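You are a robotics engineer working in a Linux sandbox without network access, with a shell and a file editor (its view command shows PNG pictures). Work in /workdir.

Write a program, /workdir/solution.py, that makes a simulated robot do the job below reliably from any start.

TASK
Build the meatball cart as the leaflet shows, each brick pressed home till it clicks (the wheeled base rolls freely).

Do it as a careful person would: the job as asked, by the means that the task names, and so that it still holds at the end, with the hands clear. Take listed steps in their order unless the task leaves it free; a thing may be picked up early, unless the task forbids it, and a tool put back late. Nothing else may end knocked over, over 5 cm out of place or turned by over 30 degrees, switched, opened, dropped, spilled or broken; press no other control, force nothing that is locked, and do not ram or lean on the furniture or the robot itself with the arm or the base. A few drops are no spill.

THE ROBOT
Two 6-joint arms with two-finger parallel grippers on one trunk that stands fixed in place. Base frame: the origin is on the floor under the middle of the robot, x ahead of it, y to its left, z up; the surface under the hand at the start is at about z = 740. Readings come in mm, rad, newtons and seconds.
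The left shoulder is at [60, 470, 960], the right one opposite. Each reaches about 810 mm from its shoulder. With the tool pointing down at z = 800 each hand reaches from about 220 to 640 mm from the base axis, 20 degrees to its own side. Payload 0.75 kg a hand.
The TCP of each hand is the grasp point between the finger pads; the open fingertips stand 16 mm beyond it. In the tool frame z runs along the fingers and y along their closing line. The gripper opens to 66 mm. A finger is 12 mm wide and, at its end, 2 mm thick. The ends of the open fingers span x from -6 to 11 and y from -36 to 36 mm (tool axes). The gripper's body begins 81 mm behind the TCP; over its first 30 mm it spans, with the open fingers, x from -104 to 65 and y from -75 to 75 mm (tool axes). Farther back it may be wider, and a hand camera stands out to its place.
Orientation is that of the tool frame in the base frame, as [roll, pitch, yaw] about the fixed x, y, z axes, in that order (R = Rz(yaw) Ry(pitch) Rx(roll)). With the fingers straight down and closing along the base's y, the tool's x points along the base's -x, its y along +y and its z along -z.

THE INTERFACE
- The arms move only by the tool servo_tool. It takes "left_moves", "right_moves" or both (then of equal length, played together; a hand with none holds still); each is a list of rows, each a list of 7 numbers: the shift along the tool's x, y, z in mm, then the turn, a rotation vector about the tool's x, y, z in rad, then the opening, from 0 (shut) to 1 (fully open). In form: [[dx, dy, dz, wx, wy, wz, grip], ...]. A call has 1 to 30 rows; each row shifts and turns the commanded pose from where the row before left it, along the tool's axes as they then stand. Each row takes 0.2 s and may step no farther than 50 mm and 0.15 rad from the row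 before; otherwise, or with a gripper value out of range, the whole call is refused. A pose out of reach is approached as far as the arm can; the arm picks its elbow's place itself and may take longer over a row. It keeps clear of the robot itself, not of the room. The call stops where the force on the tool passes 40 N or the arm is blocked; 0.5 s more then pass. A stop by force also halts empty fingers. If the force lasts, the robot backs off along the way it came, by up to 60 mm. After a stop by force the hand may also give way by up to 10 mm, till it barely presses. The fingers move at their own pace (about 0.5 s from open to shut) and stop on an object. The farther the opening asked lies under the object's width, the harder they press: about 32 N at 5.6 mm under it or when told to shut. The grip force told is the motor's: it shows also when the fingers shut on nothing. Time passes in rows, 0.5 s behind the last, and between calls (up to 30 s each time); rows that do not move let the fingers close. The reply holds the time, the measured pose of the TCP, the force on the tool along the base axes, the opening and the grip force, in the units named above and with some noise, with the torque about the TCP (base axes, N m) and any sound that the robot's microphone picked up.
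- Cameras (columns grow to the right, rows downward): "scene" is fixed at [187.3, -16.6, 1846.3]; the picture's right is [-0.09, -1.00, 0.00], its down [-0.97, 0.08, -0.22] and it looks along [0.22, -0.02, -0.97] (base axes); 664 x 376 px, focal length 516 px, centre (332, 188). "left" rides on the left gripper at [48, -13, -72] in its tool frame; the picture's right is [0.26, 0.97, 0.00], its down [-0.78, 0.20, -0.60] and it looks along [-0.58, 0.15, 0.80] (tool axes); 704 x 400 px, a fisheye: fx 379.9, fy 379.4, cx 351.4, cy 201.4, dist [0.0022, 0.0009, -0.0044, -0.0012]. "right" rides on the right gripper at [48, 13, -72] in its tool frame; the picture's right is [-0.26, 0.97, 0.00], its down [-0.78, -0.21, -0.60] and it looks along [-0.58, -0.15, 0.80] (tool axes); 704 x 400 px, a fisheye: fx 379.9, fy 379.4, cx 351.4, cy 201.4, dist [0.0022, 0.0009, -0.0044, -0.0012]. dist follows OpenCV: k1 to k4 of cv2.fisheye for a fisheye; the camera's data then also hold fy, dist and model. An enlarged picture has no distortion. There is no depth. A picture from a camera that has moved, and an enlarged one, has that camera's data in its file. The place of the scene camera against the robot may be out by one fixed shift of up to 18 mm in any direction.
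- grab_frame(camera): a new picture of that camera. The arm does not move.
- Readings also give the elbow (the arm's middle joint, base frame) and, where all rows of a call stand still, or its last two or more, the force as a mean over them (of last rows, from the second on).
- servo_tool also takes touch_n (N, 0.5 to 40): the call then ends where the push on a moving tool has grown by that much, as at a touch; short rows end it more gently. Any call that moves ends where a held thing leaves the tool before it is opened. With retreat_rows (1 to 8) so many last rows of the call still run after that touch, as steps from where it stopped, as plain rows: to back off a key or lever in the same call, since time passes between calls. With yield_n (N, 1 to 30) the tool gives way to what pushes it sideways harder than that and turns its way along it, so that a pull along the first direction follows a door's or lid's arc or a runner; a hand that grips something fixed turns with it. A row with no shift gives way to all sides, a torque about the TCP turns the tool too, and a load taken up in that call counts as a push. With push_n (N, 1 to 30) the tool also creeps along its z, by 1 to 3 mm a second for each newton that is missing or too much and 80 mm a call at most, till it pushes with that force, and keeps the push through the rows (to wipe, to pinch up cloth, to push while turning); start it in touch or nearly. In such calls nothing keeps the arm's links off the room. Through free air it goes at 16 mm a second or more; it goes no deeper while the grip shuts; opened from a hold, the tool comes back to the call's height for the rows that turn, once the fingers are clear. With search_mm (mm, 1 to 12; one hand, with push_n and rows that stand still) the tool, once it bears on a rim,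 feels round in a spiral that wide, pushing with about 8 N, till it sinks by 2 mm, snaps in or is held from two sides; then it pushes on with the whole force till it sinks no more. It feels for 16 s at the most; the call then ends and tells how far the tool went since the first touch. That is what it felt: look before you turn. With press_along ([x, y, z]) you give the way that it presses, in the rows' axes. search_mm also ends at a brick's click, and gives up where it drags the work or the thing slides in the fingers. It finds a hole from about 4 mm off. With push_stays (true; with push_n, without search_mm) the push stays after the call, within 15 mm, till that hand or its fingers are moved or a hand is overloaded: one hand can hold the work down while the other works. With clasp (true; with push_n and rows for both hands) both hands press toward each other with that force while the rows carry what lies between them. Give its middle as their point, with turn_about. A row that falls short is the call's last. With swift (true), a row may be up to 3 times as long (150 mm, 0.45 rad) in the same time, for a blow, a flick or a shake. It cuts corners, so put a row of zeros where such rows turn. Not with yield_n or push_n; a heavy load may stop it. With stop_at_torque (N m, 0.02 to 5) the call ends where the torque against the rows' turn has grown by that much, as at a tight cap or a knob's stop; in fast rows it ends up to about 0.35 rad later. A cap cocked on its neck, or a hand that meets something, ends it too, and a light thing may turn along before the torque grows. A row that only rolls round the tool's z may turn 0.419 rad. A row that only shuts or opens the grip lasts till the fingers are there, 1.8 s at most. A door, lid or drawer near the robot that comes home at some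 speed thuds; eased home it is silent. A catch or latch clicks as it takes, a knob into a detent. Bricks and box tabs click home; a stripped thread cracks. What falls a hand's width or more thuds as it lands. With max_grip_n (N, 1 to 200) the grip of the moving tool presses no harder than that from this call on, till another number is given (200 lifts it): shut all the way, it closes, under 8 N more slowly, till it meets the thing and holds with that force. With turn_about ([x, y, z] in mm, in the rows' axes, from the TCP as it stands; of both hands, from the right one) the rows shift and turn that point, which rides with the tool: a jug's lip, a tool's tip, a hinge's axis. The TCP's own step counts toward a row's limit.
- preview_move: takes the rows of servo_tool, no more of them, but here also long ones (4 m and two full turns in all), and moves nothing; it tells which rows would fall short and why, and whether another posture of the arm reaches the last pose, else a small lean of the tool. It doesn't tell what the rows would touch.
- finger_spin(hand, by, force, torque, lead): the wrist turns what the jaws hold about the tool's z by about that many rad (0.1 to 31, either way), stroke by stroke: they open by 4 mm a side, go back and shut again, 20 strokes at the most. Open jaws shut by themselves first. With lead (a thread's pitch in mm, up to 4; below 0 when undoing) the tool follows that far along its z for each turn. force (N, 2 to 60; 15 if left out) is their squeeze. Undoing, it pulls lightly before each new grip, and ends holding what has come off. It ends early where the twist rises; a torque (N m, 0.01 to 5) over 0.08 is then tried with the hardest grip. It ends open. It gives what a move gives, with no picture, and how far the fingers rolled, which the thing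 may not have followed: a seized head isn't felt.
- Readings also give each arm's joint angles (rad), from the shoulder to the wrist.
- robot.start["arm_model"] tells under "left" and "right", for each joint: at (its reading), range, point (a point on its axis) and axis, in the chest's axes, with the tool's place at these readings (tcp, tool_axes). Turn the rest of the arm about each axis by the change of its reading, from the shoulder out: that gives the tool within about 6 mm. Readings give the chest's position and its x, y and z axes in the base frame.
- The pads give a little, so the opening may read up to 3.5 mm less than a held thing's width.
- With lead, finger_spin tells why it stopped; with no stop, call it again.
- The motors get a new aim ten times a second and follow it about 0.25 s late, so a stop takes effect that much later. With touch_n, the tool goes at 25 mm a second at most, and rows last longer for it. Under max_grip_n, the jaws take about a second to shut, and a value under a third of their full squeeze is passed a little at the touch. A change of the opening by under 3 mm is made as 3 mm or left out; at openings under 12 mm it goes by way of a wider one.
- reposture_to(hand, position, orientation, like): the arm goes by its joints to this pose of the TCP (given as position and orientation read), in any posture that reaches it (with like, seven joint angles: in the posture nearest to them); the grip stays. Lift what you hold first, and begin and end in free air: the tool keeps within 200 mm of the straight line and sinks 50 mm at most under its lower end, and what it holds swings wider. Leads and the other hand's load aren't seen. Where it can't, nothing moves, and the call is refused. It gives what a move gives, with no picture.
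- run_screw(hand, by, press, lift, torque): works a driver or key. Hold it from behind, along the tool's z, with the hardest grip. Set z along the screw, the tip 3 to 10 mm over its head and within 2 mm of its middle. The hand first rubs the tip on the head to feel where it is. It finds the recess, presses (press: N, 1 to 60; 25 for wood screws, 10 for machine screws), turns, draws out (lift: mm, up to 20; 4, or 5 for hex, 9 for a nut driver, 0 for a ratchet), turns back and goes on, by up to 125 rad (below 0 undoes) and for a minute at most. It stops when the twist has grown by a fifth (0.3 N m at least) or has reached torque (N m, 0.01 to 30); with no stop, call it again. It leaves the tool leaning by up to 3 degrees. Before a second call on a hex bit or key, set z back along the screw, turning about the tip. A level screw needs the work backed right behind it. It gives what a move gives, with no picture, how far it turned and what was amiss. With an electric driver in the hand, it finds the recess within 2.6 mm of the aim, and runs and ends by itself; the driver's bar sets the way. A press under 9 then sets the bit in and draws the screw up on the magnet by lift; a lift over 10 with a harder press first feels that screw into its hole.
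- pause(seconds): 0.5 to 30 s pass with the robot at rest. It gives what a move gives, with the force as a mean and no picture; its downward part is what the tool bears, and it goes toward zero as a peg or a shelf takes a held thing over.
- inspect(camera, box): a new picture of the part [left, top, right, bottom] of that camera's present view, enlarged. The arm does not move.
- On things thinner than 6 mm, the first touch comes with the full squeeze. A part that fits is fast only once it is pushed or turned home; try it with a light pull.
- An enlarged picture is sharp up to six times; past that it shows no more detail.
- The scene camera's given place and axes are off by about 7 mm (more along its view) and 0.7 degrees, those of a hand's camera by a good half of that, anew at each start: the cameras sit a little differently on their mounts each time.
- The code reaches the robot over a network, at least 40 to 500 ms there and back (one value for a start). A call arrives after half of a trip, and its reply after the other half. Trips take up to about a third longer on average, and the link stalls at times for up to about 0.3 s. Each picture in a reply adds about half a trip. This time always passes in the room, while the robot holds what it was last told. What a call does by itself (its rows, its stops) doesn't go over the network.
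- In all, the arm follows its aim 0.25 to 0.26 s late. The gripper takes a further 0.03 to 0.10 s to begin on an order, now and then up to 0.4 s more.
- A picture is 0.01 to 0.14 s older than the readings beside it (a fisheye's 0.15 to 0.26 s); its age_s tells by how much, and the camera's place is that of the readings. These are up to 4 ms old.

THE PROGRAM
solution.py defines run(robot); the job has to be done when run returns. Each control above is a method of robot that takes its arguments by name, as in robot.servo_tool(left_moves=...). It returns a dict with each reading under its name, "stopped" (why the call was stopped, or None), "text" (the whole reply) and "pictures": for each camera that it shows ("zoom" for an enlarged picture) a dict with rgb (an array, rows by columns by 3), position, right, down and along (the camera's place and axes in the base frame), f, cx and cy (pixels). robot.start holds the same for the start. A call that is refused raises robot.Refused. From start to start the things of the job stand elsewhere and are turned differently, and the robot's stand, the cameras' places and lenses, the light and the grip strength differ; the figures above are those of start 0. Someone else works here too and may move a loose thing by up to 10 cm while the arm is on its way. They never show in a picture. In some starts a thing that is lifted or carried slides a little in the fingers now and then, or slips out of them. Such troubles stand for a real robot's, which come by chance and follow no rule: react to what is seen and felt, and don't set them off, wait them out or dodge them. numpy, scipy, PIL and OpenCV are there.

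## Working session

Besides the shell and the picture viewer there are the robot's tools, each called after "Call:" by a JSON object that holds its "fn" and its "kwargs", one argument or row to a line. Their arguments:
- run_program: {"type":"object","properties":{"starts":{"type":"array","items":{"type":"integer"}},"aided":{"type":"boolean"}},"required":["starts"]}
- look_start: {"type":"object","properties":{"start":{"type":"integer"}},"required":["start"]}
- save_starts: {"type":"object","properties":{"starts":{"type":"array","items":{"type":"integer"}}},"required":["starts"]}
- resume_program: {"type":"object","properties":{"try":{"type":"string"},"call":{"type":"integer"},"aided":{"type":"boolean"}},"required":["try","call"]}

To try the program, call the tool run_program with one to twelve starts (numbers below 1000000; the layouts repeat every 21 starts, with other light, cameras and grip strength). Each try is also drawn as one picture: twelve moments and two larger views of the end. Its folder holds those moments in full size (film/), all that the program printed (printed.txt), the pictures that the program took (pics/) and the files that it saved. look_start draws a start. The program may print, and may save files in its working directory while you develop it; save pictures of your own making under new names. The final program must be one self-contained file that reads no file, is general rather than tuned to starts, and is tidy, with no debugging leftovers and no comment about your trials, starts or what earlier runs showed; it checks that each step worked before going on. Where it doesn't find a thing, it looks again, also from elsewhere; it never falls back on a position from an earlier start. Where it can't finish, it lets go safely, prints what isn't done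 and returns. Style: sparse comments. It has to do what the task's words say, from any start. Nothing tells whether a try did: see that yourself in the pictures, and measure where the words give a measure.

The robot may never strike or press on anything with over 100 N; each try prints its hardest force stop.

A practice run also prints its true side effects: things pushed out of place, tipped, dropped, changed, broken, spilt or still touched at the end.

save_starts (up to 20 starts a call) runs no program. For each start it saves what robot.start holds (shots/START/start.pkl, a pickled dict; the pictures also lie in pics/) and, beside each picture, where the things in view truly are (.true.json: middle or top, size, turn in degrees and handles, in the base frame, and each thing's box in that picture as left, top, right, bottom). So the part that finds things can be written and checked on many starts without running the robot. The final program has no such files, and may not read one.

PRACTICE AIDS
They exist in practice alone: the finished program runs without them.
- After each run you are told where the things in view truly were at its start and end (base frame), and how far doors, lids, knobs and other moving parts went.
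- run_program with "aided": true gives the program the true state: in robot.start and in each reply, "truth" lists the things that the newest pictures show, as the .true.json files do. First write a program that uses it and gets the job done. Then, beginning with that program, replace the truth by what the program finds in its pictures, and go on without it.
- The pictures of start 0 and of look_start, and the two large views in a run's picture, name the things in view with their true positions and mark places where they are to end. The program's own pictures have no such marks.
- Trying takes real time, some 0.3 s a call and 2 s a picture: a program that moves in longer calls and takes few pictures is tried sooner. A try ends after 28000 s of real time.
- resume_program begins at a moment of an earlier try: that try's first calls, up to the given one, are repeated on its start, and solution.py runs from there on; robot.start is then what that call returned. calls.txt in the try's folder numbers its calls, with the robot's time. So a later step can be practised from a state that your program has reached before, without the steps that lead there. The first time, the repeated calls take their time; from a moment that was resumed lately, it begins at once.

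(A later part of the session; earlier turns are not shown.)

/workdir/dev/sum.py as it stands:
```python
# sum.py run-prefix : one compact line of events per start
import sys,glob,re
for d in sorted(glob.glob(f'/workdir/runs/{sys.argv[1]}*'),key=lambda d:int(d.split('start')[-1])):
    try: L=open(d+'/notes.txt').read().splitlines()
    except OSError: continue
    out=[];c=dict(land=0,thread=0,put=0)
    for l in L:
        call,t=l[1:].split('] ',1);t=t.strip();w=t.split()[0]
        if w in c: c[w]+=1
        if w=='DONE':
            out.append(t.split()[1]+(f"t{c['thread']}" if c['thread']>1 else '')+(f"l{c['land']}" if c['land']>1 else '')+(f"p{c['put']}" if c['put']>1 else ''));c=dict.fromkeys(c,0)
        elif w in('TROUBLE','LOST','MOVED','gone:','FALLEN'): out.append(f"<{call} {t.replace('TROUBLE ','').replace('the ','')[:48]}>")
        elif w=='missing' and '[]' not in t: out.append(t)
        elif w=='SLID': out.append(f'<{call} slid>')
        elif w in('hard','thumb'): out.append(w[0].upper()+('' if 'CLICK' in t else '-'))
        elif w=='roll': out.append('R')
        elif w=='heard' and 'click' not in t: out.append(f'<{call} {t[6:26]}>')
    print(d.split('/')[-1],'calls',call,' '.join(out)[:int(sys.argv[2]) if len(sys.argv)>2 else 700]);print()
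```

Call:
{"fn": "run_program", "kwargs": {
  "starts": [17,18,19,2,27,21,24,25]
}}

```text
start 17: the program ran to its end; ended at 1421 s after 813 calls; force stops 0; side effects: none; picture: runs/037_start17/film.png
truly, at the start (base frame, mm): dark grey wheeled base middle [601.0, 230.0, 758.0], turned 109.0 degrees; blue two-by-four brick middle [525.0, -116.0, 752.0], turned 84.0 degrees; blue two-by-four brick middle [470.0, 354.0, 752.0], turned 21.0 degrees; white one-by-four brick middle [352.0, -127.0, 752.0], turned 115.0 degrees; light green round brick middle [361.0, -254.0, 752.0], turned -177.0 degrees; yellow three-by-four building plate middle [404.0, -382.0, 745.0], turned 128.0 degrees; yellow three-by-four building plate middle [532.0, -11.0, 745.0], turned 81.0 degrees; grey round brick middle [282.0, -308.0, 752.0], turned -16.0 degrees; black two-by-two building plate middle [560.0, -223.0, 745.0], turned 60.0 degrees; orange two-by-two brick middle [294.0, -159.0, 752.0], turned 85.0 degrees; white round brick middle [503.0, -328.0, 752.0], turned -99.0 degrees; red round brick middle [337.0, 44.0, 752.0], turned 163.0 degrees; brown round brick middle [589.0, 78.0, 752.0], turned 175.0 degrees; white one-by-four window frame middle [445.0, 33.0, 761.0], turned 119.0 degrees; white one-by-four window frame middle [516.0, -269.0, 761.0], turned 180.0 degrees; red two-by-eight building plate middle [513.0, -502.0, 745.0], turned 65.0 degrees
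truly, at the end (base frame, mm): dark grey wheeled base middle [487.0, 285.0, 758.0], turned -48.0 degrees; blue two-by-four brick middle [455.0, 321.0, 784.0], turned -138.0 degrees; blue two-by-four brick middle [519.0, 249.0, 784.0], turned 42.0 degrees; white one-by-four brick middle [505.0, 301.0, 784.0], turned 132.0 degrees; light green round brick middle [475.0, 274.0, 784.0], turned -138.0 degrees; yellow three-by-four building plate middle [513.0, 255.0, 796.0], turned -138.0 degrees; yellow three-by-four building plate middle [460.0, 315.0, 796.0], turned 42.0 degrees; grey round brick middle [475.0, 274.0, 803.0], turned 42.0 degrees; black two-by-two building plate middle [475.0, 274.0, 816.0], turned 132.0 degrees; orange two-by-two brick middle [508.0, 261.0, 809.0], turned -48.0 degrees; white round brick middle [478.0, 319.0, 809.0], turned -48.0 degrees; red round brick middle [521.0, 283.0, 809.0], turned -95.0 degrees; brown round brick middle [453.0, 287.0, 809.0], turned 71.0 degrees; white one-by-four window frame middle [524.0, 243.0, 819.0], turned -138.0 degrees; white one-by-four window frame middle [450.0, 327.0, 819.0], turned 42.0 degrees; red two-by-eight building plate middle [487.0, 285.0, 841.0], turned 132.0 degrees
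The cart is built, and every part has clicked.

start 18: the program ran to its end; ended at 1282 s after 797 calls; force stops 0; side effects: none; picture: runs/037_start18/film.png
truly, at the start (base frame, mm): dark grey wheeled base middle [407.0, 156.0, 758.0], turned -76.0 degrees; blue two-by-four brick middle [271.0, 44.0, 752.0], turned 149.0 degrees; blue two-by-four brick middle [455.0, 454.0, 752.0], turned -25.0 degrees; white one-by-four brick middle [503.0, 316.0, 752.0], turned 105.0 degrees; light green round brick middle [288.0, -22.0, 752.0], turned 113.0 degrees; yellow three-by-four building plate middle [324.0, -352.0, 745.0], turned 168.0 degrees; yellow three-by-four building plate middle [343.0, 586.0, 745.0], turned -101.0 degrees; grey round brick middle [534.0, -186.0, 752.0], turned -175.0 degrees; black two-by-two building plate middle [391.0, -226.0, 745.0], turned 134.0 degrees; orange two-by-two brick middle [543.0, 17.0, 752.0], turned -99.0 degrees; white round brick middle [459.0, -264.0, 752.0], turned -68.0 degrees; red round brick middle [418.0, 557.0, 752.0], turned -128.0 degrees; brown round brick middle [305.0, 189.0, 752.0], turned 147.0 degrees; white one-by-four window frame middle [434.0, 335.0, 761.0], turned -12.0 degrees; white one-by-four window frame middle [239.0, -362.0, 761.0], turned -46.0 degrees; red two-by-eight building plate middle [408.0, -44.0, 745.0], turned -60.0 degrees
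truly, at the end (base frame, mm): dark grey wheeled base middle [362.0, 203.0, 758.0], turned -65.0 degrees; blue two-by-four brick middle [382.0, 159.0, 784.0], turned -155.0 degrees; blue two-by-four brick middle [342.0, 246.0, 784.0], turned -155.0 degrees; white one-by-four brick middle [340.0, 193.0, 784.0], turned 115.0 degrees; light green round brick middle [377.0, 209.0, 784.0], turned 115.0 degrees; yellow three-by-four building plate middle [379.0, 166.0, 796.0], turned 25.0 degrees; yellow three-by-four building plate middle [346.0, 239.0, 796.0], turned 25.0 degrees; grey round brick middle [377.0, 209.0, 803.0], turned -155.0 degrees; black two-by-two building plate middle [377.0, 209.0, 816.0], turned -155.0 degrees; orange two-by-two brick middle [349.0, 232.0, 809.0], turned -65.0 degrees; white round brick middle [361.0, 167.0, 809.0], turned 25.0 degrees; red round brick middle [330.0, 214.0, 809.0], turned 74.0 degrees; brown round brick middle [394.0, 191.0, 809.0], turned 123.0 degrees; white one-by-four window frame middle [339.0, 253.0, 819.0], turned 25.0 degrees; white one-by-four window frame middle [386.0, 152.0, 819.0], turned -155.0 degrees; red two-by-eight building plate middle [362.0, 203.0, 841.0], turned 115.0 degrees
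The cart is built, and every part has clicked.

start 19: the program ran to its end; ended at 1316 s after 805 calls; force stops 0; side effects: none; picture: runs/037_start19/film.png
truly, at the start (base frame, mm): dark grey wheeled base middle [572.0, 303.0, 758.0], turned 177.0 degrees; blue two-by-four brick middle [545.0, -69.0, 752.0], turned 147.0 degrees; blue two-by-four brick middle [424.0, 314.0, 752.0], turned 45.0 degrees; white one-by-four brick middle [499.0, 494.0, 752.0], turned 114.0 degrees; light green round brick middle [386.0, -296.0, 752.0], turned 33.0 degrees; yellow three-by-four building plate middle [404.0, -179.0, 745.0], turned 139.0 degrees; yellow three-by-four building plate middle [357.0, 128.0, 745.0], turned 141.0 degrees; grey round brick middle [473.0, -365.0, 752.0], turned -108.0 degrees; black two-by-two building plate middle [332.0, 235.0, 745.0], turned -12.0 degrees; orange two-by-two brick middle [499.0, 390.0, 752.0], turned -140.0 degrees; white round brick middle [511.0, -271.0, 752.0], turned 8.0 degrees; red round brick middle [493.0, 95.0, 752.0], turned -38.0 degrees; brown round brick middle [700.0, 277.0, 752.0], turned -129.0 degrees; white one-by-four window frame middle [266.0, 520.0, 761.0], turned -64.0 degrees; white one-by-four window frame middle [253.0, -166.0, 761.0], turned 158.0 degrees; red two-by-eight building plate middle [417.0, -450.0, 745.0], turned 155.0 degrees
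truly, at the end (base frame, mm): dark grey wheeled base middle [459.0, 497.0, 758.0], turned -153.0 degrees; blue two-by-four brick middle [502.0, 519.0, 784.0], turned 117.0 degrees; blue two-by-four brick middle [416.0, 476.0, 784.0], turned -63.0 degrees; white one-by-four brick middle [470.0, 476.0, 784.0], turned -153.0 degrees; yellow three-by-four building plate middle [494.0, 515.0, 797.0], turned -63.0 degrees; yellow three-by-four building plate middle [423.0, 479.0, 796.0], turned 117.0 degrees; black two-by-two building plate middle [452.0, 512.0, 816.0], turned 116.0 degrees; orange two-by-two brick middle [430.0, 483.0, 809.0], turned -64.0 degrees; white round brick middle [494.0, 497.0, 809.0], turned 117.0 degrees; red round brick middle [448.0, 465.0, 809.0], turned -177.0 degrees; brown round brick middle [469.0, 529.0, 809.0], turned -158.0 degrees; white one-by-four window frame middle [409.0, 472.0, 819.0], turned -63.0 degrees; white one-by-four window frame middle [509.0, 522.0, 819.0], turned 117.0 degrees; red two-by-eight building plate middle [459.0, 497.0, 841.0], turned 27.0 degrees; red two-by-three sloped brick middle [494.0, 515.0, 854.0], turned 27.0 degrees; red two-by-three sloped brick middle [423.0, 479.0, 854.0], turned -153.0 degrees
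The cart is built, and every part has clicked.

start 2: the program ran to its end; ended at 1305 s after 814 calls; force stops 2, the hardest at 41 N; side effects: none; picture: runs/037_start2/film.png
truly, at the start (base frame, mm): dark grey wheeled base middle [443.0, -74.0, 758.0], turned -68.0 degrees; blue two-by-four brick middle [296.0, -195.0, 752.0], turned -151.0 degrees; blue two-by-four brick middle [547.0, 230.0, 752.0], turned 74.0 degrees; white one-by-four brick middle [443.0, 196.0, 752.0], turned 169.0 degrees; light green round brick middle [394.0, -291.0, 752.0], turned 14.0 degrees; yellow three-by-four building plate middle [411.0, -640.0, 745.0], turned -149.0 degrees; yellow three-by-four building plate middle [395.0, 127.0, 745.0], turned 72.0 degrees; grey round brick middle [473.0, -390.0, 752.0], turned -104.0 degrees; black two-by-two building plate middle [576.0, -210.0, 745.0], turned 111.0 degrees; orange two-by-two brick middle [565.0, 4.0, 752.0], turned 146.0 degrees; white round brick middle [326.0, -319.0, 752.0], turned 134.0 degrees; red round brick middle [555.0, 148.0, 752.0], turned 0.0 degrees; brown round brick middle [230.0, 12.0, 752.0], turned -25.0 degrees; white one-by-four window frame middle [292.0, 2.0, 761.0], turned 26.0 degrees; white one-by-four window frame middle [451.0, -200.0, 761.0], turned 120.0 degrees; red two-by-eight building plate middle [579.0, -352.0, 745.0], turned 23.0 degrees
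truly, at the end (base frame, mm): dark grey wheeled base middle [508.0, -566.0, 758.0], turned -170.0 degrees; blue two-by-four brick middle [555.0, -557.0, 784.0], turned 100.0 degrees; blue two-by-four brick middle [460.0, -575.0, 784.0], turned 100.0 degrees; white one-by-four brick middle [503.0, -542.0, 784.0], turned 10.0 degrees; light green round brick middle [510.0, -582.0, 784.0], turned 10.0 degrees; yellow three-by-four building plate middle [547.0, -559.0, 796.0], turned 100.0 degrees; yellow three-by-four building plate middle [468.0, -573.0, 797.0], turned 100.0 degrees; grey round brick middle [511.0, -582.0, 803.0], turned -80.0 degrees; black two-by-two building plate middle [511.0, -582.0, 816.0], turned 100.0 degrees; orange two-by-two brick middle [539.0, -560.0, 809.0], turned 10.0 degrees; white round brick middle [473.0, -556.0, 809.0], turned 100.0 degrees; red round brick middle [527.0, -538.0, 809.0], turned 0.0 degrees; brown round brick middle [488.0, -594.0, 809.0], turned 154.0 degrees; white one-by-four window frame middle [563.0, -556.0, 819.0], turned -80.0 degrees; white one-by-four window frame middle [453.0, -576.0, 819.0], turned -80.0 degrees; red two-by-eight building plate middle [508.0, -566.0, 841.0], turned 10.0 degrees
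The cart is built, and every part has clicked.

start 27: the program ran to its end; ended at 914 s after 595 calls; force stops 0; side effects: none; picture: runs/037_start27/film.png
truly, at the start (base frame, mm): dark grey wheeled base middle [682.0, 161.0, 758.0], turned -76.0 degrees; blue two-by-four brick middle [632.0, -543.0, 752.0], turned -91.0 degrees; blue two-by-four brick middle [637.0, 37.0, 752.0], turned -124.0 degrees; white one-by-four brick middle [559.0, 66.0, 752.0], turned -121.0 degrees; light green round brick middle [589.0, -421.0, 752.0], turned 22.0 degrees; yellow three-by-four building plate middle [424.0, -624.0, 745.0], turned -90.0 degrees; yellow three-by-four building plate middle [486.0, -40.0, 745.0], turned 34.0 degrees; grey round brick middle [455.0, -364.0, 752.0], turned -118.0 degrees; black two-by-two building plate middle [519.0, -338.0, 745.0], turned 7.0 degrees; orange two-by-two brick middle [402.0, 280.0, 752.0], turned 83.0 degrees; white round brick middle [387.0, -99.0, 752.0], turned -161.0 degrees; red round brick middle [489.0, -153.0, 752.0], turned 126.0 degrees; brown round brick middle [553.0, 9.0, 752.0], turned -158.0 degrees; white one-by-four window frame middle [428.0, 389.0, 761.0], turned 59.0 degrees; white one-by-four window frame middle [434.0, -195.0, 761.0], turned -176.0 degrees; red two-by-eight building plate middle [572.0, -236.0, 745.0], turned 19.0 degrees
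truly, at the end (base frame, mm): dark grey wheeled base middle [507.0, 302.0, 758.0], turned 3.0 degrees; blue two-by-four brick middle [555.0, 304.0, 784.0], turned 93.0 degrees; blue two-by-four brick middle [459.0, 299.0, 784.0], turned -87.0 degrees; white one-by-four brick middle [509.0, 278.0, 784.0], turned 3.0 degrees; light green round brick middle [506.0, 318.0, 784.0], turned 3.0 degrees; yellow three-by-four building plate middle [424.0, -624.0, 745.0], turned -90.0 degrees; yellow three-by-four building plate middle [466.0, -25.0, 745.0], turned 61.0 degrees; grey round brick middle [455.0, -364.0, 752.0], turned -118.0 degrees; black two-by-two building plate middle [519.0, -338.0, 745.0], turned 7.0 degrees; orange two-by-two brick middle [419.0, 203.0, 752.0], turned 60.0 degrees; white round brick middle [387.0, -99.0, 752.0], turned -161.0 degrees; red round brick middle [489.0, -153.0, 752.0], turned 126.0 degrees; brown round brick middle [553.0, 9.0, 752.0], turned -158.0 degrees; white one-by-four window frame middle [379.0, 423.0, 761.0], turned 1.0 degrees; white one-by-four window frame middle [434.0, -195.0, 761.0], turned -176.0 degrees; red two-by-eight building plate middle [572.0, -236.0, 745.0], turned 19.0 degrees
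Stopping: too many tries.
Not done: the yellow 3x4 plate of step 4.
Not done: the yellow 3x4 plate of step 4.
Not done: the grey round brick of step 5.
Not done: the black 2x2 plate of step 5.
Not done: the white round brick of step 6.
Not done: the orange 2x2 brick of step 6.
Not done: the red 1x1 round brick of step 7.
Not done: the brown 1x1 round brick of step 7.
Not done: the window frame of step 8.
Not done: the window frame of step 8.
Not done: the red 2x8 plate of step 9.
Not done: the white 2x2 brick of step 10.
Not done: the red sloped brick of step 10.
Not done: the red sloped brick of step 10.
Not done: the yellow round brick of step 11.

start 21: the program crashed; ended at 2287 s after 1501 calls; force stops 4, the hardest at 53 N; side effects: gerobak is still touched; gerobak does not stay where it was left; picture: runs/037_start21/film.png
truly, at the start (base frame, mm): dark grey wheeled base middle [520.0, -4.0, 758.0], turned 179.0 degrees; blue two-by-four brick middle [307.0, -173.0, 752.0], turned -87.0 degrees; blue two-by-four brick middle [415.0, 317.0, 752.0], turned -3.0 degrees; white one-by-four brick middle [276.0, 293.0, 752.0], turned 94.0 degrees; light green round brick middle [440.0, -232.0, 752.0], turned 150.0 degrees; yellow three-by-four building plate middle [220.0, -361.0, 745.0], turned 111.0 degrees; yellow three-by-four building plate middle [567.0, 137.0, 745.0], turned 76.0 degrees; grey round brick middle [434.0, -513.0, 752.0], turned -97.0 degrees; black two-by-two building plate middle [462.0, -144.0, 745.0], turned 84.0 degrees; orange two-by-two brick middle [320.0, -81.0, 752.0], turned 88.0 degrees; white round brick middle [218.0, -99.0, 752.0], turned 33.0 degrees; red round brick middle [263.0, 174.0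, 752.0], turned 104.0 degrees; brown round brick middle [407.0, -73.0, 752.0], turned 11.0 degrees; white one-by-four window frame middle [406.0, 93.0, 761.0], turned -110.0 degrees; white one-by-four window frame middle [503.0, -220.0, 761.0], turned -121.0 degrees; red two-by-eight building plate middle [352.0, -298.0, 745.0], turned -4.0 degrees
truly, at the end (base frame, mm): dark grey wheeled base middle [608.0, -509.0, 758.0], turned 13.0 degrees; blue two-by-four brick middle [561.0, -519.0, 784.0], turned -77.0 degrees; blue two-by-four brick middle [655.0, -498.0, 784.0], turned -77.0 degrees; white one-by-four brick middle [613.0, -532.0, 784.0], turned 13.0 degrees; light green round brick middle [604.0, -493.0, 784.0], turned 103.0 degrees; yellow three-by-four building plate middle [569.0, -518.0, 796.0], turned -77.0 degrees; yellow three-by-four building plate middle [647.0, -500.0, 796.0], turned -77.0 degrees; grey round brick middle [565.0, -447.0, 756.0], turned 171.0 degrees; black two-by-two building plate middle [600.0, -493.0, 808.0], turned 103.0 degrees; orange two-by-two brick middle [320.0, -81.0, 752.0], turned 88.0 degrees; white round brick middle [218.0, -99.0, 752.0], turned 33.0 degrees; red round brick middle [263.0, 174.0, 752.0], turned 104.0 degrees; brown round brick middle [407.0, -73.0, 752.0], turned 11.0 degrees; white one-by-four window frame middle [406.0, 93.0, 761.0], turned -110.0 degrees; white one-by-four window frame middle [503.0, -220.0, 761.0], turned -121.0 degrees; red two-by-eight building plate middle [352.0, -298.0, 745.0], turned -4.0 degrees
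Traceback (most recent call last):
  File "solution.py", line 7, in run
    try: main(Counted(robot))
         ~~~~^^^^^^^^^^^^^^^^
  File "solution.py", line 10, in main
    if not RESUME: return real_run(robot)
                          ~~~~~~~~^^^^^^^
  File "/workdir/src/9_job.py", line 604, in run
    job.build()
    ~~~~~~~~~^^
  File "/workdir/src/9_job.py", line 576, in build
    self.assemble()
    ~~~~~~~~~~~~~^^
  File "/workdir/src/9_job.py", line 581, in assemble
    self.persist(self.add, count)
    ~~~~~~~~~~~~^^^^^^^^^^^^^^^^^
  File "/workdir/src/9_job.py", line 564, in persist
    if action(*args):
       ~~~~~~^^^^^^^
  File "/workdir/src/9_job.py", line 513, in add
    self.mount(hand, cart, move.goal)
    ~~~~~~~~~~^^^^^^^^^^^^^^^^^^^^^^^
  File "/workdir/src/9_job.py", line 451, in mount
    self.engage(seat)
    ~~~~~~~~~~~^^^^^^
  File "/workdir/src/9_job.py", line 393, in engage
    if self.land(seat):
       ~~~~~~~~~^^^^^^
  File "/workdir/src/9_job.py", line 347, in land
    if not self.sits(seat):
           ~~~~~~~~~^^^^^^
  File "/workdir/src/9_job.py", line 359, in sits
    if np.hypot(*offset[:2]) < (2.2 if deep else 0.45) and offset[2] < 4 or self.lift_off(seat, hand.pic):
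                                                                            ~~~~~~~~~~~~~^^^^^^^^^^^^^^^^
  File "/workdir/src/9_job.py", line 369, in lift_off
    hand.relax()
    ~~~~~~~~~~^^
  File "/workdir/src/6_hand.py", line 200, in relax
    self.play([self.q + self.leads.mean(0)])
    ~~~~~~~~~^^^^^^^^^^^^^^^^^^^^^^^^^^^^^^^
  File "/workdir/src/6_hand.py", line 88, in play
    self.reply = self.ask("servo_tool", **{self.side + "_moves": rows[first:first + 30]})
                 ~~~~~~~~^^^^^^^^^^^^^^^^^^^^^^^^^^^^^^^^^^^^^^^^^^^^^^^^^^^^^^^^^^^^^^^^
  File "/workdir/src/6_hand.py", line 68, in ask
    reply = getattr(self.robot, call)(**arguments)
  File "<string>", line 20, in call
KeyError: 'budget'

start 24: the program ran to its end; ended at 559 s after 343 calls; force stops 0; side effects: none; picture: runs/037_start24/film.png
truly, at the start (base frame, mm): dark grey wheeled base middle [510.0, 141.0, 758.0], turned 10.0 degrees; blue two-by-four brick middle [404.0, 14.0, 752.0], turned 165.0 degrees; blue two-by-four brick middle [422.0, 281.0, 752.0], turned -35.0 degrees; white one-by-four brick middle [404.0, 195.0, 752.0], turned 73.0 degrees; light green round brick middle [459.0, -413.0, 752.0], turned -5.0 degrees; yellow three-by-four building plate middle [434.0, -196.0, 745.0], turned 80.0 degrees; yellow three-by-four building plate middle [545.0, 469.0, 745.0], turned -2.0 degrees; grey round brick middle [530.0, -382.0, 752.0], turned 175.0 degrees; black two-by-two building plate middle [458.0, -350.0, 745.0], turned -146.0 degrees; orange two-by-two brick middle [302.0, 169.0, 752.0], turned -84.0 degrees; white round brick middle [271.0, -32.0, 752.0], turned -87.0 degrees; red round brick middle [314.0, 110.0, 752.0], turned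 168.0 degrees; brown round brick middle [409.0, -77.0, 752.0], turned 25.0 degrees; white one-by-four window frame middle [305.0, 442.0, 761.0], turned -53.0 degrees; white one-by-four window frame middle [298.0, -197.0, 761.0], turned 163.0 degrees; red two-by-eight building plate middle [542.0, -80.0, 745.0], turned 67.0 degrees
truly, at the end (base frame, mm): dark grey wheeled base middle [514.0, 416.0, 758.0], turned -15.0 degrees; blue two-by-four brick middle [545.0, 408.0, 784.0], turned -105.0 degrees; blue two-by-four brick middle [468.0, 428.0, 784.0], turned -105.0 degrees; white one-by-four brick middle [493.0, 399.0, 803.0], turned 169.0 degrees; light green round brick middle [476.0, 406.0, 822.0], turned 105.0 degrees; yellow three-by-four building plate middle [434.0, -196.0, 745.0], turned 80.0 degrees; yellow three-by-four building plate middle [643.0, 460.0, 745.0], turned 0.0 degrees; grey round brick middle [530.0, -382.0, 752.0], turned 175.0 degrees; black two-by-two building plate middle [458.0, -350.0, 745.0], turned -146.0 degrees; orange two-by-two brick middle [302.0, 169.0, 752.0], turned -84.0 degrees; white round brick middle [271.0, -32.0, 752.0], turned -87.0 degrees; red round brick middle [314.0, 110.0, 752.0], turned 168.0 degrees; brown round brick middle [409.0, -77.0, 752.0], turned 25.0 degrees; white one-by-four window frame middle [305.0, 442.0, 761.0], turned -53.0 degrees; white one-by-four window frame middle [298.0, -197.0, 761.0], turned 163.0 degrees; red two-by-eight building plate middle [542.0, -80.0, 745.0], turned 67.0 degrees
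Stopping: the cart is nowhere to be seen.
Not done: the yellow 3x4 plate of step 4.
Not done: the yellow 3x4 plate of step 4.
Not done: the grey round brick of step 5.
Not done: the black 2x2 plate of step 5.
Not done: the white round brick of step 6.
Not done: the orange 2x2 brick of step 6.
Not done: the red 1x1 round brick of step 7.
Not done: the brown 1x1 round brick of step 7.
Not done: the window frame of step 8.
Not done: the window frame of step 8.
Not done: the red 2x8 plate of step 9.
Not done: the white 2x2 brick of step 10.
Not done: the red sloped brick of step 10.
Not done: the red sloped brick of step 10.
Not done: the yellow round brick of step 11.

start 25: the program ran to its end; ended at 1740 s after 1078 calls; force stops 0; side effects: none; picture: runs/037_start25/film.png
truly, at the start (base frame, mm): dark grey wheeled base middle [555.0, 194.0, 758.0], turned 115.0 degrees; blue two-by-four brick middle [551.0, -44.0, 752.0], turned 158.0 degrees; blue two-by-four brick middle [351.0, 202.0, 752.0], turned 86.0 degrees; white one-by-four brick middle [258.0, 15.0, 752.0], turned -99.0 degrees; light green round brick middle [498.0, -353.0, 752.0], turned -29.0 degrees; yellow three-by-four building plate middle [377.0, -270.0, 745.0], turned 58.0 degrees; yellow three-by-four building plate middle [449.0, 418.0, 745.0], turned 75.0 degrees; grey round brick middle [512.0, -170.0, 752.0], turned 15.0 degrees; black two-by-two building plate middle [400.0, -32.0, 745.0], turned -165.0 degrees; orange two-by-two brick middle [580.0, -170.0, 752.0], turned -174.0 degrees; white round brick middle [340.0, -38.0, 752.0], turned -151.0 degrees; red round brick middle [331.0, -85.0, 752.0], turned 126.0 degrees; brown round brick middle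 [443.0, 85.0, 752.0], turned 7.0 degrees; white one-by-four window frame middle [461.0, -63.0, 761.0], turned 76.0 degrees; white one-by-four window frame middle [553.0, -440.0, 761.0], turned -14.0 degrees; red two-by-eight building plate middle [399.0, -402.0, 745.0], turned 145.0 degrees
truly, at the end (base frame, mm): dark grey wheeled base middle [397.0, 215.0, 758.0], turned 173.0 degrees; blue two-by-four brick middle [445.0, 209.0, 784.0], turned 83.0 degrees; blue two-by-four brick middle [349.0, 220.0, 784.0], turned 83.0 degrees; white one-by-four brick middle [394.0, 191.0, 784.0], turned -7.0 degrees; light green round brick middle [399.0, 230.0, 784.0], turned 83.0 degrees; yellow three-by-four building plate middle [437.0, 210.0, 796.0], turned 83.0 degrees; yellow three-by-four building plate middle [357.0, 219.0, 796.0], turned -97.0 degrees; grey round brick middle [399.0, 230.0, 803.0], turned 83.0 degrees; black two-by-two building plate middle [399.0, 230.0, 816.0], turned -97.0 degrees; orange two-by-two brick middle [365.0, 218.0, 809.0], turned -97.0 degrees; white round brick middle [427.0, 195.0, 809.0], turned -97.0 degrees; red round brick middle [370.0, 194.0, 809.0], turned 108.0 degrees; brown round brick middle [424.0, 236.0, 809.0], turned 55.0 degrees; white one-by-four window frame middle [341.0, 221.0, 819.0], turned 83.0 degrees; white one-by-four window frame middle [453.0, 208.0, 819.0], turned 83.0 degrees; red two-by-eight building plate middle [397.0, 215.0, 841.0], turned -7.0 degrees
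The cart is built, and every part has clicked.
```

```bash
cd /workdir; cat /tmp/t44.log | tail -n +7 | cut -c1-110; cat dev/nn.sh; python3 dev/sum.py 037 130 | cut -c1-200 | head -90
```

```text
028_start10 20 missing [] maxerr [8.54 8.76] 16 [(1.6, 'brown 1x1 '), (2.2, 'wheeled ba'), (2.6, 'red 1x1 ro')
028_start11 20 missing [] maxerr [5.58 6.24] 16 [(1.8, 'red 1x1 ro'), (2.5, 'wheeled ba'), (2.6, 'red sloped')
029_start1 20 missing [] maxerr [3.65 3.85] 16 [(2.0, 'red sloped'), (2.4, 'window fra'), (2.5, 'window fra')]
029_start6 20 missing [] maxerr [10.4  12.31] 16 [(1.4, 'wheeled ba'), (1.8, 'yellow 3x4'), (2.2, 'green roun'
029_start9 20 missing [] maxerr [4.77 5.16] 16 [(2.1, 'blue 2x4 b'), (2.3, 'brown 1x1 '), (2.4, 'grey round')]
029_start12 20 missing [] maxerr [9.19 9.47] 16 [(2.5, 'red sloped'), (2.8, 'red sloped'), (2.8, 'window fra')
029_start13 20 missing [] maxerr [5.41 5.75] 16 [(2.4, 'brown 1x1 '), (2.5, 'blue 2x4 b'), (2.6, 'black 2x2 ')
029_start14 20 missing [] maxerr [5.46 5.73] 16 [(2.4, 'green roun'), (2.4, 'white 2x2 '), (2.7, 'window fra')
029_start15 20 missing [] maxerr [2.64 2.8 ] 16 [(1.5, 'brown 1x1 '), (2.2, 'red 2x8 pl'), (2.7, 'red sloped')
029_start16 20 missing [] maxerr [2.42 2.51] 16 [(1.1, 'window fra'), (1.3, 'red sloped'), (2.0, 'brown 1x1 ')
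#!/bin/bash
# nn.sh run from to [drop]
awk -F'[][]' -v a=$2 -v b=$3 '$2>=a && $2<=b' /workdir/runs/$1/notes.txt | grep -v -E "${4:-xxxx}" | sed -E 's/ +/ /g; s/\[ /[/g; s/ \]/]/g; s/([0-9]\.[0-9])[0-9]+/\1/g; s/\.([] ])/\1/g; s/ (brick|plate)//; s/^\[([0-9]+)\]/\1/' | cut -c1-115
037_start2 calls 812 0l3 <105 gone: blue 2x4 brick [549. 225.] 105> <105 blue 2x4 brick was not where it had been> 1 2l2 3 H T- 4l2 H- T 5l3 6 7 8 9 <4

037_start17 calls 811 <38 gone: blue 2x4 brick [467. 354.] 38> <38 blue 2x4 brick was not where it had been> <58 gone: blue 2x4 brick [437. 408.] 58> <5

037_start18 calls 795 0l3p2 1 2 3 H- T 4l2 H T- 5l4 6 7 8 9 10l3 11 12 13 14 15 <686 slid> 16 H 17 18

037_start19 calls 803 0p2 1l5 2 3 H- T 4l2 <330 slid> H T- 5 6 7 8 9 10 <524 slid> 11 12 H 13 14 15 <698 slid> H R 16t2l2 <732 slid> <734 slid> H 17 <77

037_start21 calls 1501 <69 grip is lost> <69 LOST wheeled base 56.6 [ 495.11 -480.29  828.46]> 0p3 1 2 3 H T- 4 <298 slid> H T- 5 <500 grey round brick d

037_start24 calls 341 H 0l2p3 1 <165 slid> <174 pop> T- T- T- 2t2 R 3

037_start25 calls 1076 0p3 1l7 <258 slid> <263 slid> <271 white 1x4 brick has turned in fingers> <288 slid> 2t3l2 R 3l2 H- T 4l2 H T- 5 6l3 7 8 9 10l5 11

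037_start27 calls 593 <52 gone: red sloped brick [495. 226.] 52> <52 red sloped brick was not where it had been> <128 slid> 0l3p6 1l3 2 3
```

```bash
cd /workdir && bash dev/nn.sh 037_start24 140 262 'look cart| at ' | head -90
```

```text
144 heard click
144 land [0.6 -0.2 3.1] 7.1 -> [0.1 -0.2 -1.0] 25.2 CLICK
145 home [-0.1 -0.2 -1.1] 30.2
149 DONE 1 blue 2x4 loose 0 cpu 36
149 pick white 1x4 left [403 194] cost 2 tilt -0.0 off 0 z 9.7 open 29.6 
152 look white 1x4 (0.7, 115)
154 shut 14.4 33.1
156 held 0.7 94 [0.0 -0.0 0.1 0.2 0.0 0.1] | slid 0.7 
156 look 
156 mount white 1x4 gate 19.2 [0 0 0] roll -0.4
158 held 0.6 92 [0.0 -0.0 0.2 0.3 -0.1 0.1] | slid 0.7 
158 weak 0.4 1.0 118
160 held 0.7 99 [0.0 -0.0 0.1 0.3 0.4 0] | slid 0.7 
165 held 0.5 77 [-0.2 0.0 0.1 0.1 1.8 0.4] | slid 0.7 [0.4 -0.0 -0.2 -0.2 5.2 -0.0]
165 SLID [0.4 -0.0 -0.2 -0.2 5.2 -0.0]
165 thread [0.7 -0.5 21.6 0.1 3.9 0.3] [-2 1 17]
167 held 0.7 104 [0.0 0 0.0 0 0.2 -0.0] | slid 0.7 
167 weak 0.4 1.0 104
172 heard click
173 held 0.7 103 [0.0 0.0 0.0 -0.0 0.3 -0.0] | slid 0.7 
173 thread [0.1 -0.1 19.4 -0.0 -0.3 -0.1] [-6 3 14]
174 heard pop
175 held 0.7 105 [0.0 0.0 0.0 0.0 0.4 -0.0] | slid 0.7 
175 weak 0.3 0.9 77
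176 home [-0.2 -2.0 27.6] -6.1
180 weak 0.3 0.9 186
182 weak 0.4 1.0 382
186 bump [3.5 0.7 7.0] [3.8 0.3 16]
189 thumb [0 -24 50.8] [10.5 2.2 17.0] [-5.7 3.3 36.1] 
192 weak 0.4 1.0 186
199 thumb [-43 0 50.8] [-7.6 -0.2 -7.4] [2.1 -1.3 6.2] 
211 thumb [43 0 50.8] [-0.3 0.9 -1.1] [4.2 -0.2 36.8] 
214 DONE 2 white 1x4 loose 1 cpu 40
214 pick green round right [460 -413] cost 4 tilt -0.1 off 0 z 6.2 open 45.6 
216 look green round (0.9, 98)
218 shut 30.1 33.0
220 held 0.7 68 [-0.0 -0.1 0.0 0.0 0.0 0.1] | slid 0.7 
220 look 
220 put green round [330 30] 0.0
222 held 0.8 76 [-0.0 -0.0 0.0 0.1 -0.0 -0.0] | slid 0.8 
222 look 
223 down [0.6 -1.4 -0.6 -0.1 0.0 -0.2] [1.6 2.1 6.6]
227 look green round (0.8, 87)
227 pick green round left [330 32] cost 2 tilt -0.0 off 0 z 9.7 open 45.6 
230 look green round (0.8, 90)
233 shut 30.2 32.6
235 held 0.7 65 [0.0 -0.0 0.1 -0.1 -0.0 0.4] | slid 0.7 
235 look 
235 mount green round gate 4.3 [0 0 0] roll 0.0
239 heard click, click
239 anchored [-0.1 0.8 0.6]
240 held 0.8 73 [-0.0 -0 0.1 -0.1 0.1 0.2] | slid 0.8 
240 weak 0.0 0.7 21
241 home [0.2 0.6 38.0] 18.5
241 roll back 20.0
247 weak 0.1 1.0 81
247 DONE 3 green round loose 0 cpu 46
249 weak 0.0 0.9 77
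251 weak 0.1 1.0 96
253 weak 0.1 1.0 85
255 look 
257 look 
259 look 
261 look 
```

```bash
cd /workdir && bash dev/nn.sh 037_start27 235 340 'look cart' | head -70
```

```text
241 heard click
241 land [-0.3 0.3 3.6] 6.3 -> [-0.2 0.7 0.3] 25.4 CLICK
242 home [-0.1 0.8 0.4] 30.8
246 found: red 2x8 [578 -239] -> [578 -240] 0.4 246
246 DONE 1 blue 2x4 loose 0 cpu 44
246 pick white 1x4 left [567 63] cost 28 tilt -0.6 off 0 z 6.2 open 66.0 
248 look white 1x4 (0.9, 139)
250 look white 1x4 (0.9, 134)
256 at [-1.7 1.6 -1.2] [-8 8 4]
257 at [0.5 0.1 0.9] [-7 5 5]
258 shut 62.9 32.3
260 held 0.9 121 [-0.2 0.0 -0.2 -0.2 -0.1 -0.0] | slid 0.9 
260 look 
260 put white 1x4 [520 120] 0.0
262 held 0.9 120 [-0.2 0.0 -0.1 -0.2 -0.2 -0.1] | slid 0.9 
262 look 
263 down [-0.0 -0.6 -0.3 -0.1 -0 0.3] [-8.3 6.9 6]
267 look white 1x4 (0.9, 134)
267 pick white 1x4 left [519 121] cost 5 tilt -0.0 off 0 z 9.7 open 29.6 
269 look white 1x4 (0.8, 143)
270 at [-0.9 -0.3 -2.8] [6 -5 2]
271 at [-1.1 0.3 1.2] [-0 1 4]
272 shut 14.3 32.4
274 held 0.6 85 [-0.1 -0.0 -0.4 0.3 -0.1 0.2] | slid 0.6 
274 look 
274 mount white 1x4 gate 19.2 [0 0 0] roll -0.3
276 held 0.7 94 [-0.1 0.0 -0.4 0.3 -0.1 -0.0] | slid 0.7 
278 held 0.7 92 [-0.1 0.0 -0.4 0.3 -0.2 -0.0] | slid 0.7 
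282 held 0.7 91 [-0.2 0.0 -0.4 0.2 -0.3 0.0] | slid 0.7 
282 thread [-0.1 0 13.0 0.0 -0.1 -0.1] [3 -1 3]
285 heard click
285 land [1.3 0.5 3.1] 8.1 -> [0.7 0.5 -0.1] 11.9 CLICK
286 home [-0.2 0.6 -0.1] 17.1
290 DONE 2 white 1x4 loose 0 cpu 48
290 pick green round right [593 -425] cost 17 tilt -0.6 off 0 z 6.2 open 45.6 
292 look green round (0.7, 75)
293 at [-1.1 1.0 -2.4] [-14 1 5]
294 at [-0.7 -0.5 -1.2] [-14 1 5]
295 shut 30.1 31.8
297 held 0.8 67 [0.4 -0.0 -0.0 -0.0 -0.3 -0.2] | slid 0.8 
297 look 
297 put green round [370 140] 0.0
300 held 0.7 57 [0.5 0.1 0.1 0.4 -0.1 -0.0] | slid 0.7 
300 look 
301 down [1.0 -0.3 0.0 -0.0 0.1 -0.2] [-5.5 -10.6 5.6]
305 look green round (0.7, 79)
305 pick green round left [369 141] cost 2 tilt -0.0 off 0 z 9.7 open 45.6 
308 look green round (0.8, 96)
309 at [-0.8 3.0 0.0] [-1 1 4]
310 at [1.2 1.2 0.8] [2 -2 4]
311 shut 30.4 32.0
313 held 0.7 73 [-0.1 0.0 -0.2 -0.1 0.0 0.3] | slid 0.8 
313 look 
313 mount green round gate 4.3 [0 0 0] roll 0.0
315 held 0.8 75 [-0.1 0.1 -0.2 -0.1 -0.2 0.1] | slid 0.8 
317 held 0.8 79 [-0.1 0.0 -0.3 -0.1 -0.2 0.2] | slid 0.8 
323 heard click
323 land [1.3 -0.4 3.0] 7.3 -> [-0.1 -0.4 -0.1] 11.9 CLICK
324 home [-0.1 -0.3 -0.0] 19.1
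328 DONE 3 green round loose 0 cpu 56
328 pick yellow 3x4 right [493 -44] cost 39 tilt -0.4 off 0 z 3.0 open 61.6 
330 look yellow 3x4 (0.9, 195)
331 at [-0.2 -0.6 0.2] [-4 -5 5]
332 shut 46.8 32.0
334 held 0.8 219 [1.0 -0.0 0.2 -0.1 -0.2 -0.1] | slid 0.8 
334 look 
334 put yellow 3x4 [470 -30] 0.0
336 held 0.9 226 [1.1 -0.0 0.1 0.0 -0.1 -0.1] | slid 0.9 
336 look 
337 down [-0.5 -0.6 0.2 -0.0 0.1 -0.1] [-10.5 -9.9 7.2]
```

```bash
cd /workdir && bash dev/nn.sh 037_start24 36 150 ' at |held' | head -70; bash dev/nn.sh 037_start27 338 420 ' at |held' | head -40
```

```text
36 fingers right [0.9, 0.9, 0.9, 0.9] [-7.0 -0.7 0.9] [0.0 0.0 0.0]
36 missing []
36 pick red sloped left [509 315] cost 3 tilt -0.0 off 0 z 6.2 open 45.6 
38 look red sloped (0.8, 117)
41 shut 30.4 32.5
43 look 
43 put red sloped [320 260] 0.0
45 look 
46 down [-1.7 2.3 -1.2 0.2 0.5 0.3] [0.1 -0.4 13]
50 look red sloped (0.7, 100)
50 pick yellow 3x4 left [543 469] cost 8 tilt -0.2 off 0 z 2.2 open 61.6 
52 look yellow 3x4 (0.9, 199)
54 shut 46.7 32.5
56 look 
56 put yellow 3x4 [640 460] 0.0
58 look 
59 down [-1.6 0 0.5 -0.2 0.1 -0.1] [5 0.9 7.1]
63 look yellow 3x4 (0.8, 204)
63 pick wheeled base left [509 141] cost 26 tilt -0.1 off 0 z 24.6 open 66.0 
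65 look wheeled base (0.8, 391)
67 look wheeled base (0.8, 394)
72 shut 62.6 33.3
74 look 
74 put wheeled base [480 400] 0.0
76 look 
77 down [-1.5 0.3 -0.2 -0.1 0.3 -0.1] [2 0.4 6.4]
81 look wheeled base (0.8, 372)
81 pick blue 2x4 left [421 280] cost 4 tilt -0.0 off 0 z 9.7 open 45.6 
83 look blue 2x4 (0.8, 196)
86 shut 30.4 32.5
88 look 
88 mount blue 2x4 gate 4.3 [0 0 0] roll 1.1
90 look wheeled base (0.8, 189)
92 look wheeled base (0.8, 108)
97 land [2.9 -0.6 4.0] 10.3 -> [3.7 -0.7 3.6] 32.3 
98 eased [2.6 -0.8 3.6] 11.8 
99 seen [1.7 -0.9 3.7 -0.2 -0.4 -0.1] 0.8 118
102 along 0.0 12178
102 look wheeled base (0.8, 158)
110 land [1.2 0.1 3.5] 10.5 -> [3.1 0.4 3.3] 29.7 
111 eased [1.1 -0.0 2.2] 12.0 
112 seen [0.1 -0.1 2.6 0.1 -0.6 0.0] 0.8 109
114 heard click
114 hard [0.0 0.0 2.3] 12.0 -> [-2.4 0.3 -0.6] 21.5 CLICK
115 home [-0.4 0.5 -0.8] 28.9
119 look cart (0.8, 422)
119 DONE 0 blue 2x4 loose 0 cpu 35
119 pick blue 2x4 left [404 14] cost 7 tilt -0.0 off 0 z 9.7 open 45.6 
121 look blue 2x4 (0.8, 194)
127 look blue 2x4 (0.8, 198)
132 shut 30.4 32.6
134 look 
134 mount blue 2x4 gate 4.3 [0 0 0] roll -1.8
136 look cart (0.5, 123)
138 look cart (0.6, 83)
144 heard click
144 land [0.6 -0.2 3.1] 7.1 -> [0.1 -0.2 -1.0] 25.2 CLICK
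145 home [-0.1 -0.2 -1.1] 30.2
149 look cart (0.6, 298)
149 DONE 1 blue 2x4 loose 0 cpu 36
149 pick white 1x4 left [403 194] cost 2 tilt -0.0 off 0 z 9.7 open 29.6 
341 look yellow 3x4 (0.8, 191)
341 pick yellow 3x4 right [470 -29] cost 39 tilt -0.4 off 0 z 3.0 open 61.6 
343 look yellow 3x4 (0.8, 182)
345 shut 46.8 31.7
347 look 
347 put yellow 3x4 [470 -30] 0.0
349 look 
350 down [-1.1 0.3 0.1 -0.1 0.1 -0.1] [-2.7 -2.6 8.1]
354 look yellow 3x4 (0.8, 190)
354 pick yellow 3x4 right [471 -30] cost 39 tilt -0.4 off 0 z 3.0 open 61.6 
356 look yellow 3x4 (0.9, 185)
358 shut 46.8 32.4
360 look 
360 put yellow 3x4 [470 -30] 0.0
362 look 
363 down [-0.9 -0.9 0.3 -0.0 0.1 -0.1] [-10.8 -10.3 8.8]
367 look yellow 3x4 (0.8, 185)
367 pick yellow 3x4 right [471 -29] cost 39 tilt -0.4 off 0 z 3.0 open 61.6 
369 look yellow 3x4 (0.8, 173)
371 shut 46.8 32.4
373 look 
373 put yellow 3x4 [470 -30] 0.0
375 look 
376 down [-2.7 -1.2 0.1 -0.2 0.2 0.2] [-9.3 -10.4 9.7]
380 look yellow 3x4 (0.8, 186)
380 pick yellow 3x4 right [472 -29] cost 39 tilt -0.4 off 0 z 3.0 open 61.6 
382 look yellow 3x4 (0.8, 198)
384 shut 46.8 31.9
386 look 
386 put yellow 3x4 [470 -30] 0.0
388 look 
389 down [-1.8 -1.3 0.0 -0.2 0.2 0] [-8.3 -9.4 8.3]
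393 look yellow 3x4 (0.9, 183)
393 pick yellow 3x4 right [472 -27] cost 39 tilt -0.4 off 0 z 3.0 open 61.6 
395 look yellow 3x4 (0.8, 191)
397 shut 46.8 31.9
399 look 
399 put yellow 3x4 [470 -30] 0.0
401 look 
402 down [-1.5 -0.6 0.0 -0.5 0.4 0] [-5.9 -6.7 10.3]
```

```bash
cd /workdir && python3 dev/show.py 037_start24 119,121,134,136,138,149,158,160 os
```

```text
(no output)
```

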